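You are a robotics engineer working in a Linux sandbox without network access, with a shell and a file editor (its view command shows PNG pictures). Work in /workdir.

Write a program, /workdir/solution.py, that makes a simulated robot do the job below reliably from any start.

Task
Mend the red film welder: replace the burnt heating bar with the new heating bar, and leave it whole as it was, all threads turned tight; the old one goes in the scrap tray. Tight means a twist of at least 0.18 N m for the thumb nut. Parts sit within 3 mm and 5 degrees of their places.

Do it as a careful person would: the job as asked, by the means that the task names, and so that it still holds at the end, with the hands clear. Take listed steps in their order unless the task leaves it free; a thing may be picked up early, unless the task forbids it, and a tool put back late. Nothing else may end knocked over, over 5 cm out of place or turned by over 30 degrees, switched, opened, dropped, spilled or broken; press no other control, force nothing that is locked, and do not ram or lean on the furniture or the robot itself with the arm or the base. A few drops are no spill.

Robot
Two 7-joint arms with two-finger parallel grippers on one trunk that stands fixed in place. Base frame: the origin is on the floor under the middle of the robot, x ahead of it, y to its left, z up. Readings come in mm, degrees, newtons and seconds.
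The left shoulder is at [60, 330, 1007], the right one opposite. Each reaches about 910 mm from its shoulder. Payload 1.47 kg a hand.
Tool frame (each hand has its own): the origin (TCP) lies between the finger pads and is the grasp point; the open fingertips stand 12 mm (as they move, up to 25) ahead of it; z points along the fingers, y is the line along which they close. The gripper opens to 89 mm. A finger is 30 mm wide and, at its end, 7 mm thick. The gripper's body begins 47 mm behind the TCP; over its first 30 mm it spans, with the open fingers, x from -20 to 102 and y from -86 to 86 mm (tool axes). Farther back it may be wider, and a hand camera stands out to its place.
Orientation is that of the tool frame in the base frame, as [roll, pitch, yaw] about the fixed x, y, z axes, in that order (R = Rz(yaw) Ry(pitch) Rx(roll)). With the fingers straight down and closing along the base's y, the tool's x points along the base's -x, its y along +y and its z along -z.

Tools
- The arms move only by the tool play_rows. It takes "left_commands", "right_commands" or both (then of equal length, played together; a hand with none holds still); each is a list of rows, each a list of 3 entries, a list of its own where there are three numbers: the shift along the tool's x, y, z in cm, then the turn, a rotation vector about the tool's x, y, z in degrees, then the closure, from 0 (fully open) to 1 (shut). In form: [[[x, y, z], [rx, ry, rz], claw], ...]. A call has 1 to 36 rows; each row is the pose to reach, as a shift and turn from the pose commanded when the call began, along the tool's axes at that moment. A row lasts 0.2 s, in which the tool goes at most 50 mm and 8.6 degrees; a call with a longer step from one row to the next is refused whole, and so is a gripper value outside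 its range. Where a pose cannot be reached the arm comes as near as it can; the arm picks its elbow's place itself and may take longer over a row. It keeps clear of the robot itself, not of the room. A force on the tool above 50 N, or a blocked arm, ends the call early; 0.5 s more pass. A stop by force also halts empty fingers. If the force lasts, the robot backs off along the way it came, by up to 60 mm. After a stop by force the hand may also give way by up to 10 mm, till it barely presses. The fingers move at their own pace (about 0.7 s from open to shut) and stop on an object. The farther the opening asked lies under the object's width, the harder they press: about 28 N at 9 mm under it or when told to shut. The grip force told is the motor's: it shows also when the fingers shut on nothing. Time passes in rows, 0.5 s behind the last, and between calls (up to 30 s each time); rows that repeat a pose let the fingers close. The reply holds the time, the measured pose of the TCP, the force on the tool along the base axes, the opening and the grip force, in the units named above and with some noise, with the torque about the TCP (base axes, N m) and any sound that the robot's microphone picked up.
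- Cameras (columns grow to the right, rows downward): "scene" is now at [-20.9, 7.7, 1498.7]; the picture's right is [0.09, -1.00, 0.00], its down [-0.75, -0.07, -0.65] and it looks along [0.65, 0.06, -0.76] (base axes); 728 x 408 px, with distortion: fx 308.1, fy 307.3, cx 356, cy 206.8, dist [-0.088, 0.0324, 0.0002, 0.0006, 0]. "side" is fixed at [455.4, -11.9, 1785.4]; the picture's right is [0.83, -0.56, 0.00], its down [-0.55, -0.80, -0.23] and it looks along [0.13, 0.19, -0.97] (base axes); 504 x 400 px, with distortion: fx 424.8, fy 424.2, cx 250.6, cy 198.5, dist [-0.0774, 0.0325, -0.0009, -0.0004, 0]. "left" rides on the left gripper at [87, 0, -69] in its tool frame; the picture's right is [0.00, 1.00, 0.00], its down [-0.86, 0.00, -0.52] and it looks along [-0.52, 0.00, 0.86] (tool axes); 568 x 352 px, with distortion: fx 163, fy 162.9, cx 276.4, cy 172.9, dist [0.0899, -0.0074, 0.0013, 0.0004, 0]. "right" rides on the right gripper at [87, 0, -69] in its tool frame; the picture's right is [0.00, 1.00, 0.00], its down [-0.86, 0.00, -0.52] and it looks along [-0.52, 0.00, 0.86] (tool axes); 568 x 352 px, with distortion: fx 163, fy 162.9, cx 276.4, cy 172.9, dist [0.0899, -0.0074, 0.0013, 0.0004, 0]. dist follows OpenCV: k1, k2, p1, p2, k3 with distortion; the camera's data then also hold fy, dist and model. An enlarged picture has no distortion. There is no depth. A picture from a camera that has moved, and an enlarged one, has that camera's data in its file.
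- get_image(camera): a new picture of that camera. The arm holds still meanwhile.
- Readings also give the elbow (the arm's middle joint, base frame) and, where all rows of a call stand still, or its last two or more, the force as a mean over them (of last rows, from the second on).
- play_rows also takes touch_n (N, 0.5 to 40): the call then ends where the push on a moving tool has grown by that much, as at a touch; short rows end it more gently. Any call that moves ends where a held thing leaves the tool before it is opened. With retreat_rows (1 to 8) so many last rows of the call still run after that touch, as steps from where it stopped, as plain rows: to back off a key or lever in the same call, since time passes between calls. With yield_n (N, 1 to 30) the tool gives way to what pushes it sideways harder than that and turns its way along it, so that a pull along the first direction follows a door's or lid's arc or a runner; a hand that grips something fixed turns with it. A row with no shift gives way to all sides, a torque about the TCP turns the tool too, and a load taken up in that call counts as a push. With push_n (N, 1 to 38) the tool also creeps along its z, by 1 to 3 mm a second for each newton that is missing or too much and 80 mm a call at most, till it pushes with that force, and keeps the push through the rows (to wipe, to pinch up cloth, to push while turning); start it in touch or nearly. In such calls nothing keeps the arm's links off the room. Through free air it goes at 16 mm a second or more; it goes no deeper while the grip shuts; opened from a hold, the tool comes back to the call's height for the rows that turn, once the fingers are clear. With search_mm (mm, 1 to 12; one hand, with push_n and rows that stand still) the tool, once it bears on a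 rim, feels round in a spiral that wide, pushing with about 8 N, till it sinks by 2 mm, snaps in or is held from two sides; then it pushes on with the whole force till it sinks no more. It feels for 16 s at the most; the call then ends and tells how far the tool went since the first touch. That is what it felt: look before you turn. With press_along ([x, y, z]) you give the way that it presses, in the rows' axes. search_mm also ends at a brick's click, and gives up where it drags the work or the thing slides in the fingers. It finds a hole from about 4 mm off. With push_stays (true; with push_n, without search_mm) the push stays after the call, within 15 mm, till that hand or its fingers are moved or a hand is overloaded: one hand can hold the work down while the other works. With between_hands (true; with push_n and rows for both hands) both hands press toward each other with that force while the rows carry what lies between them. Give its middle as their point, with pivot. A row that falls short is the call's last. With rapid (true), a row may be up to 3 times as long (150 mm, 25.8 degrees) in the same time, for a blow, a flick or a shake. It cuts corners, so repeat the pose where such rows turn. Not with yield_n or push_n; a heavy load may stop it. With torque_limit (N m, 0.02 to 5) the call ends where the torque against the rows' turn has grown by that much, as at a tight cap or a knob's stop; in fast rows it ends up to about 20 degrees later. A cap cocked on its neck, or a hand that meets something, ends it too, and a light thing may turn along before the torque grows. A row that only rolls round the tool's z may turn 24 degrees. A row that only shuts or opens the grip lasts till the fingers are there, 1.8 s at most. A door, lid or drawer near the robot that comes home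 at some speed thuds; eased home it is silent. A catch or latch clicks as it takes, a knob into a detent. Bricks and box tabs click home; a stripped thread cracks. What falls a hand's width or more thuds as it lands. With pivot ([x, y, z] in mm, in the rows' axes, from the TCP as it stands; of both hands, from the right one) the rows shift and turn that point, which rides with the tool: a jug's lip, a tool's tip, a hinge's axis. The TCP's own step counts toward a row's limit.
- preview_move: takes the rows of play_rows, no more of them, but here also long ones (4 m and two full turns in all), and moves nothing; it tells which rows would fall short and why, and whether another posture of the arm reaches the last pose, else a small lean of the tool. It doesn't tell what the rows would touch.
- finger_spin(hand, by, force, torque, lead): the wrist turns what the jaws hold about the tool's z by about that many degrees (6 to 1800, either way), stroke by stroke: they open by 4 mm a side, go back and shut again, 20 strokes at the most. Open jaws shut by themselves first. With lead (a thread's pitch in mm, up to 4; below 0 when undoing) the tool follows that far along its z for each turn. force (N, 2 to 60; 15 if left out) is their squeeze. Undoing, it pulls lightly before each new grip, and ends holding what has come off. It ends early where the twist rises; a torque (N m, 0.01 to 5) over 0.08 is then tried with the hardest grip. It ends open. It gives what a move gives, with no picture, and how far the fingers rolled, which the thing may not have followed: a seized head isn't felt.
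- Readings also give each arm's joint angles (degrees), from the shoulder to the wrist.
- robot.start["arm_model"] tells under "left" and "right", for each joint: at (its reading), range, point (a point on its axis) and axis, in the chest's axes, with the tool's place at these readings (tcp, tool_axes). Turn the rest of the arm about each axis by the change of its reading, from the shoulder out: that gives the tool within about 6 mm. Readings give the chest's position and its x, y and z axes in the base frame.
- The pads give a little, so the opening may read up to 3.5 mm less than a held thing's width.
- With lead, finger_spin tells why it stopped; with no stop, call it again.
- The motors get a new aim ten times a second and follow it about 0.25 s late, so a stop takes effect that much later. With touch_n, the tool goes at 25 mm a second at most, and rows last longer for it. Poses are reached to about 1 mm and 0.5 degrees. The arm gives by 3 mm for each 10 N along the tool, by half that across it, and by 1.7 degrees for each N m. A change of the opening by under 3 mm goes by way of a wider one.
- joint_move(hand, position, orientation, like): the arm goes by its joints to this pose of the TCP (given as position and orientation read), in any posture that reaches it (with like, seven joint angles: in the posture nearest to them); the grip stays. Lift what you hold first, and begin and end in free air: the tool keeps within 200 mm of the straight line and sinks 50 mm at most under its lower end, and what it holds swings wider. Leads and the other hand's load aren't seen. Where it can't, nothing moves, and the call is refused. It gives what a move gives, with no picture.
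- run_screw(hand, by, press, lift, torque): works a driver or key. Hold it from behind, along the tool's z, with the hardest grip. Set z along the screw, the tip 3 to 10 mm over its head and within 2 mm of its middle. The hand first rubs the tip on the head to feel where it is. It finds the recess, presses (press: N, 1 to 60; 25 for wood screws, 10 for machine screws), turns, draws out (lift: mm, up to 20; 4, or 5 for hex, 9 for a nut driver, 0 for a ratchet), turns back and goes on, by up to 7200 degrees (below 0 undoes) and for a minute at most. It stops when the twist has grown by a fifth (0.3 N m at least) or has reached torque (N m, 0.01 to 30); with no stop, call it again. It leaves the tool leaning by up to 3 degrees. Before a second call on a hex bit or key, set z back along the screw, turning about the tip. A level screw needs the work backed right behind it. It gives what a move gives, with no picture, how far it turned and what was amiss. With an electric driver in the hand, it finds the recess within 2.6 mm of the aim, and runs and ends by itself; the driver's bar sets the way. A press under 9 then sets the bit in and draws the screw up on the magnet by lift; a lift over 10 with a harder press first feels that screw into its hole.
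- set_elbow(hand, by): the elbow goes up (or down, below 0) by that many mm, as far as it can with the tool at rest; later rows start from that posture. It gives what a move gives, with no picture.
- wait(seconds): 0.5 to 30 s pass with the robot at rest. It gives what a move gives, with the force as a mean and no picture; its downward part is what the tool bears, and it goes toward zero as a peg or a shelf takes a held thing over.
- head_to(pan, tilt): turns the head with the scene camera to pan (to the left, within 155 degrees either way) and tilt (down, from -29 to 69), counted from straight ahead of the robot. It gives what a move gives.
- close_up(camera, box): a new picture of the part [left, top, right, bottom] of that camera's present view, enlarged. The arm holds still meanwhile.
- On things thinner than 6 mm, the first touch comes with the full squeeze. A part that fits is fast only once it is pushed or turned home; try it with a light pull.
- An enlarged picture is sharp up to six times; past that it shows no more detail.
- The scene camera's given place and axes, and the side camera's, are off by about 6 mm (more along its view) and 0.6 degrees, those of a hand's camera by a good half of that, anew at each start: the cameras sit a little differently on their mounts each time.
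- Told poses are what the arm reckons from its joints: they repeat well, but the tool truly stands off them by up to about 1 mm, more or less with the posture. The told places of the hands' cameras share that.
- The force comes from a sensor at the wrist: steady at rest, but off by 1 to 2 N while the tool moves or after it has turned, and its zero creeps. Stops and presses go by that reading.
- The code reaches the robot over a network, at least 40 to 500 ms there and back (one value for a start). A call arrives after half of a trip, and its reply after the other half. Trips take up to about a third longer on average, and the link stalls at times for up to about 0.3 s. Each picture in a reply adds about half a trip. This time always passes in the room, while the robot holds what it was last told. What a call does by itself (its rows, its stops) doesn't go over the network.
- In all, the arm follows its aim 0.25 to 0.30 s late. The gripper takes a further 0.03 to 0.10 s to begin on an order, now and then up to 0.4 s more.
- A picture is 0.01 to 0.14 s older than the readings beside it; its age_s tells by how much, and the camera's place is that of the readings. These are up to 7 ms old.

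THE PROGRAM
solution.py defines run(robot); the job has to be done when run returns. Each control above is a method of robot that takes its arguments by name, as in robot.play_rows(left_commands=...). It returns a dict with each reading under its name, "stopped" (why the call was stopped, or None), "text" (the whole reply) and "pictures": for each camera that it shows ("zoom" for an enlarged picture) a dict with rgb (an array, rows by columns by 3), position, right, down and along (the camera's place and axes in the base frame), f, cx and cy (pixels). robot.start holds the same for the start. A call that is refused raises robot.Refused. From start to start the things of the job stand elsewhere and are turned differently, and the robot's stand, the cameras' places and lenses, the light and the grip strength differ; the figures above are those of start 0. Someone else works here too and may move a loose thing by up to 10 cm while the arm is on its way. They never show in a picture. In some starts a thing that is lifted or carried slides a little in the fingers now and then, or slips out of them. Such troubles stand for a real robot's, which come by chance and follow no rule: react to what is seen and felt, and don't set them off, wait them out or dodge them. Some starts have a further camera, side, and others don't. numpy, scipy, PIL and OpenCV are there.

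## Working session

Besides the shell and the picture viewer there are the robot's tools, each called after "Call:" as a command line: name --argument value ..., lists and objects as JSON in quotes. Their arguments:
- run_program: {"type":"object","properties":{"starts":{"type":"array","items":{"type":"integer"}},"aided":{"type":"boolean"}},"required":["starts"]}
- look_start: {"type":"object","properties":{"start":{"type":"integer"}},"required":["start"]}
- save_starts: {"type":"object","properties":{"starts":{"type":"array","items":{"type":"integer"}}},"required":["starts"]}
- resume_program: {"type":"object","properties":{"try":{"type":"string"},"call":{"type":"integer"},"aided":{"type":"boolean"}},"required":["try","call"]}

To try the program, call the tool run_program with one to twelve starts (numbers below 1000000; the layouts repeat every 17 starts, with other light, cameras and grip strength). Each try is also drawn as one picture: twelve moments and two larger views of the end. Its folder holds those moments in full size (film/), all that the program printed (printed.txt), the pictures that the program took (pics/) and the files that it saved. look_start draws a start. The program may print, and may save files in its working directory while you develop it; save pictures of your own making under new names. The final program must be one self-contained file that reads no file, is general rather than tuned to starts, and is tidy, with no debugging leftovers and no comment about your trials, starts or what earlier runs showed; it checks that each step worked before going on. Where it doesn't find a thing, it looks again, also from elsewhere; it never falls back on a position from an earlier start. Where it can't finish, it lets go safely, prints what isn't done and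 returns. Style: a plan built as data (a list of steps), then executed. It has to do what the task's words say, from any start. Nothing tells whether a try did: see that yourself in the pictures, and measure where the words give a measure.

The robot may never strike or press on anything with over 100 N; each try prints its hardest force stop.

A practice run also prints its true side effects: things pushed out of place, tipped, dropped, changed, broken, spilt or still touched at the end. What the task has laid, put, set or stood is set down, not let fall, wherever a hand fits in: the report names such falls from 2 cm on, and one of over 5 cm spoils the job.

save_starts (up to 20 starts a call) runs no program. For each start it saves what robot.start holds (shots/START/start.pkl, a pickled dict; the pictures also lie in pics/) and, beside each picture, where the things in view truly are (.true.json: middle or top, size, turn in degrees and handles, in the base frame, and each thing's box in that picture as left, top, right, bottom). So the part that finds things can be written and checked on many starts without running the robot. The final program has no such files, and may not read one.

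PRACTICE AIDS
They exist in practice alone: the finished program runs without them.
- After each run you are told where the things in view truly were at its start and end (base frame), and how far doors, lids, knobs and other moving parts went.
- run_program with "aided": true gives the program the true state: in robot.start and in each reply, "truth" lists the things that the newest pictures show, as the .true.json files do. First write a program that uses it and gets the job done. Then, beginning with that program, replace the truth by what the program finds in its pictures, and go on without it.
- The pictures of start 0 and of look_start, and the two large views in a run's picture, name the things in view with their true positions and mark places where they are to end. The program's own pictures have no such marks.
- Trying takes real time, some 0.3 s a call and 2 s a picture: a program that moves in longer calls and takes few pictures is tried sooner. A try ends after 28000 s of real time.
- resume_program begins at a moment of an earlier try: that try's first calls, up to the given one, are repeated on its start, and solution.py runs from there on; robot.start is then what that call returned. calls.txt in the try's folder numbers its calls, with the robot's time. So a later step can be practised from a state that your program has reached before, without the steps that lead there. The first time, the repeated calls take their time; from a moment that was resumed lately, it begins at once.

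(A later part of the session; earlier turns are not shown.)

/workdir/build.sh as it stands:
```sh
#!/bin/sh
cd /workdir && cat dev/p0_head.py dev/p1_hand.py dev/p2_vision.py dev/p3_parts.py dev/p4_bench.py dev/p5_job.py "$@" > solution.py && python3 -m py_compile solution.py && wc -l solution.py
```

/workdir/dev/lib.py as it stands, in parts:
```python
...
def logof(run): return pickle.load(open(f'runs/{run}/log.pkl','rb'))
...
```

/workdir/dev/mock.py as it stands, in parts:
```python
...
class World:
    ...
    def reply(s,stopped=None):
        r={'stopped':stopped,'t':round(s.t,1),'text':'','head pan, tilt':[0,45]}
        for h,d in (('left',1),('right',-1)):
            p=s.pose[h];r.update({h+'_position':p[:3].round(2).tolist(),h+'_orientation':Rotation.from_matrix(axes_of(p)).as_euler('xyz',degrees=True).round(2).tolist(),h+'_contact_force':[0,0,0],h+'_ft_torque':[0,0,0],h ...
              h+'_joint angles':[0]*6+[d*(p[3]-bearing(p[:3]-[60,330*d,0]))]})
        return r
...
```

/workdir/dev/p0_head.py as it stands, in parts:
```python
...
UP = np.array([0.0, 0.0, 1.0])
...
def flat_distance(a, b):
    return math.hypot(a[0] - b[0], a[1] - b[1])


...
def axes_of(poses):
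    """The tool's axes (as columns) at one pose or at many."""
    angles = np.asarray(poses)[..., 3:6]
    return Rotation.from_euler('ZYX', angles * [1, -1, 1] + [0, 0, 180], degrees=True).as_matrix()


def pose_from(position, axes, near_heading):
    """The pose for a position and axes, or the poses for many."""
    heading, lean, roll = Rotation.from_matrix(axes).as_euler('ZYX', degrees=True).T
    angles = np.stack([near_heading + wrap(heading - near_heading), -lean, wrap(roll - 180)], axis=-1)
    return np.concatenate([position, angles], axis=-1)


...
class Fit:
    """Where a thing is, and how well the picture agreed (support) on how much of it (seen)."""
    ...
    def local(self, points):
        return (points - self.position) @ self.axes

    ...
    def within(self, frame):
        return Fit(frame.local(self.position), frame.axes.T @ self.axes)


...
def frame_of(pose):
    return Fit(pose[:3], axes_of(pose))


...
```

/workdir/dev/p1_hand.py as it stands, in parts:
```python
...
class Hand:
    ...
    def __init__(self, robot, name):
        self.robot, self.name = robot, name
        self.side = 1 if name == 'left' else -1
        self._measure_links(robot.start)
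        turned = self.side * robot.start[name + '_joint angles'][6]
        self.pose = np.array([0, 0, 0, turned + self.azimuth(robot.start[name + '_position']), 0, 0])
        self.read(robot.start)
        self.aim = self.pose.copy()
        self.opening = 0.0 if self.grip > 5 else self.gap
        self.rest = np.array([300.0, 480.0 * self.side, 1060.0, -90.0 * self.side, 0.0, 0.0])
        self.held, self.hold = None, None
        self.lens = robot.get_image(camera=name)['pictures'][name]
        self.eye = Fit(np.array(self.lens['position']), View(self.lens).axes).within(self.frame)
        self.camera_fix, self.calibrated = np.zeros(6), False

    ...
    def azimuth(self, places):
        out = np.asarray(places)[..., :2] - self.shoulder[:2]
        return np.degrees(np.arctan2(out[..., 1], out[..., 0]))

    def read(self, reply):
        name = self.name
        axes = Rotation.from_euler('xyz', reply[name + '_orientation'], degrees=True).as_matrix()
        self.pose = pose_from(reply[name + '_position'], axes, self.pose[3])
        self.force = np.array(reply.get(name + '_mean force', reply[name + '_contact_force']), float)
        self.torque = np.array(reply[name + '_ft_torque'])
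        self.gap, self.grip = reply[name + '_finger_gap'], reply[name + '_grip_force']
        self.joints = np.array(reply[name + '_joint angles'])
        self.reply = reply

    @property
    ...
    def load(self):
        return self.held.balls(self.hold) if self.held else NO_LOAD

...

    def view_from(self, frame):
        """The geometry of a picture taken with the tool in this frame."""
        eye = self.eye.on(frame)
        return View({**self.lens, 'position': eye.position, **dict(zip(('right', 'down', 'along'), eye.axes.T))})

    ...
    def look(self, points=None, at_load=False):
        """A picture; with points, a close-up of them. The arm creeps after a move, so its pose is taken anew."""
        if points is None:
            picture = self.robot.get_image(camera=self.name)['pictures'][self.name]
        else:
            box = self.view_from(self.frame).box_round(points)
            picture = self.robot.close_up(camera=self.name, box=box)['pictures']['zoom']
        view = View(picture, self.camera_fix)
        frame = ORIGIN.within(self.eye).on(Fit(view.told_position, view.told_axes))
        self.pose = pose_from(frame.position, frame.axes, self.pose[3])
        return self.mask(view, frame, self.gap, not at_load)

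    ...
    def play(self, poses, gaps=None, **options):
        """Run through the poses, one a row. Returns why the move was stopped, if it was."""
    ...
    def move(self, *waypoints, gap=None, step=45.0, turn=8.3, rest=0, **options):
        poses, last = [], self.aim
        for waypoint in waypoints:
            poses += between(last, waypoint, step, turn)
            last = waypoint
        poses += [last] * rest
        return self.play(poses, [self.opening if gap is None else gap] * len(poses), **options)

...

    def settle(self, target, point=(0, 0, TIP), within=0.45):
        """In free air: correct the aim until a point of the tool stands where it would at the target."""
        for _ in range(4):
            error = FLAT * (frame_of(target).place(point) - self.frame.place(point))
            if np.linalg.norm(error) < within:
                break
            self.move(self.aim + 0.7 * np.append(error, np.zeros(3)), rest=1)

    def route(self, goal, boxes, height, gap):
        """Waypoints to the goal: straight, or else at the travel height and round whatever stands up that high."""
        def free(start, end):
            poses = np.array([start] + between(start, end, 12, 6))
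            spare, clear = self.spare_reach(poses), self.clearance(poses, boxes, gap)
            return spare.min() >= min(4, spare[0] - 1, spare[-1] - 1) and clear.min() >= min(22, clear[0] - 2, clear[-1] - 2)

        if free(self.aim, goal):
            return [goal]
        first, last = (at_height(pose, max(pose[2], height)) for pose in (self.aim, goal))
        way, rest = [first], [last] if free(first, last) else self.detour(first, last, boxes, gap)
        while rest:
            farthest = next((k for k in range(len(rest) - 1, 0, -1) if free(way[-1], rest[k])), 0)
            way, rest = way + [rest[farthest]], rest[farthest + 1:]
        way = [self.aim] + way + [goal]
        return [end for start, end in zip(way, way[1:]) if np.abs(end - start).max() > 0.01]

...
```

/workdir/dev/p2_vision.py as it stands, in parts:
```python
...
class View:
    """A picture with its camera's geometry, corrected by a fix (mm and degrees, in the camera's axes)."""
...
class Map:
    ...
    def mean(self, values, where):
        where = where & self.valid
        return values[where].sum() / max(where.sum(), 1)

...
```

```bash
cd /workdir; cp -r dev /tmp/dev_bak1; python3 - <<'E'
import re
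def sub(path, old, new, count=1):
    s=open(path).read()
    assert s.count(old)>=1, (path, old[:60])
    open(path,'w').write(s.replace(old,new,count))
H='dev/p1_hand.py'
sub(H,"""        self.pose = np.array([0, 0, 0, turned + self.azimuth(robot.start[name + '_position']), 0, 0])
        self.read(robot.start)
""","""        self.pose = np.array([0, 0, 0, turned + self.azimuth(robot.start[name + '_position']), 0, 0])
        self.mounts, self.offset = [], np.zeros(3)
        self.read(robot.start)
""")
sub(H,"""        self.eye = Fit(np.array(self.lens['position']), View(self.lens).axes).within(self.frame)
""","""        self.learn_mount(View(self.lens))
""")
sub(H,"""        self.pose = pose_from(reply[name + '_position'], axes, self.pose[3])
        self.force = np.array(reply.get(name + '_mean force', reply[name + '_contact_force']), float)
        self.torque = np.array(reply[name + '_ft_torque'])
        self.gap, self.grip = reply[name + '_finger_gap'], reply[name + '_grip_force']
        self.joints = np.array(reply[name + '_joint angles'])
        self.reply = reply
""","""        self.told = Fit(np.array(reply[name + '_position']), axes)
        self.pose = pose_from(self.told.position + self.offset, axes, self.pose[3])
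        self.gap, self.reply = reply[name + '_finger_gap'], reply
""")
sub(H,"self.opening = 0.0 if self.grip > 5 else self.gap","self.opening = self.gap")
sub(H,"""    def view_from(self, frame):""","""    def learn_mount(self, view):
        \"\"\"The told places of tool and camera differ by the camera's place on the hand and by a small steady offset.\"\"\"
        self.mounts.append(Fit(view.told_position - self.told.position, view.told_axes), self.told.axes)
        MOUNT

    def view_from(self, frame):""".replace("""        self.mounts.append(Fit(view.told_position - self.told.position, view.told_axes), self.told.axes)
        MOUNT
""","""        self.mounts.append((self.told.axes, view.told_position - self.told.position, self.told.axes.T @ view.told_axes))
        tools, aparts, turns = zip(*self.mounts)
        rows = np.vstack([np.hstack([tool, np.eye(3)]) for tool in tools] + [0.2 * np.eye(6)[3:]])
        best = np.linalg.lstsq(rows, np.append(aparts, np.zeros(3)), rcond=None)[0]
        self.aim[:3] += best[3:] - self.offset
        self.eye, self.offset = Fit(best[:3], Rotation.from_matrix(turns).mean().as_matrix()), best[3:]
"""))
sub(H,"""        view = View(picture, self.camera_fix)
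""","""        view = View(picture, self.camera_fix)
        self.learn_mount(view)
""")
s=open(H).read()
a=s.index("    def settle(self"); b=s.index("    def route(self")
s=s[:a]+'''    def glide(self, *waypoints, **options):
        """A move through free air. Where it ends tells more closely which pose is commanded."""
        stopped = self.move(*waypoints, rest=1, **options)
        self.aim = (self.aim + self.pose) / 2
        return stopped

    def settle(self, target, within=0.5):
        """In free air: aim anew until place and heading are those of the target."""
        for _ in range(3):
            if max(flat_distance(self.pose, target), abs(self.pose[3] - target[3])) > within:
                self.glide(target)

    def search(self, within):
        """Press down lightly and feel round until what is held sinks."""
        self.play([self.aim] * 2, push_n=4.0, search_mm=within, press_along=(-UP @ axes_of(self.aim)).tolist())
        self.aim = self.pose.copy()

'''+s[b:]
open(H,'w').write(s)
E
grep -n "\.force\|\.torque\|\.joints\|\.grip\b" dev/p[0-5]*.py
```

```text
(no output)
```

```bash
cd /workdir; ./py <<'E'
from dev.lib import *
load('p0_head','p2_vision','p1_hand','p3_parts')
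np.set_printoptions(precision=2,suppress=True,linewidth=200)
for run in ('014_start0','014_start9','014_start2','014_start6'):
    for name,t,a,r in logof(run):
        if name=='find' and a[1]['hand'][4] and 'nut' in a[1]['hand'][4] and a[0]=='NUT_MARK':
            h=a[1]['hand']; F=frame_of(h[1]); print(run,h[0],'lean %.0f'%h[1][4],'hold',h[5][1],'mark',F.local(r[1]),round(r[3],2),round(r[4],2))
E
```

```text
014_start0 left lean -0 hold [-0.   0.  12.8] mark [ 1.37 -1.08 12.16] 0.99 0.81
014_start0 left lean -0 hold [-0.   0.  12.8] mark [ 0.07  0.63 12.6 ] 0.98 0.81
014_start9 right lean 0 hold [-0.   0.  12.8] mark [ 0.75  0.63 13.18] 0.99 0.81
014_start9 right lean -0 hold [-0.   0.  12.8] mark [-0.15  1.16 12.9 ] 0.95 0.82
014_start2 left lean 26 hold [-3.84  0.   16.87] mark [-5.13  0.66 15.98] 0.95 0.85
014_start2 left lean 0 hold [-0.   0.  12.8] mark [ 0.68  0.64 12.67] 0.99 0.8
014_start6 left lean -0 hold [-0.   0.  12.8] mark [ 1.57 -0.27 13.71] 0.98 0.8
014_start6 left lean -0 hold [-0.   0.  12.8] mark [ 0.75 -0.16 12.44] 0.99 0.81
```

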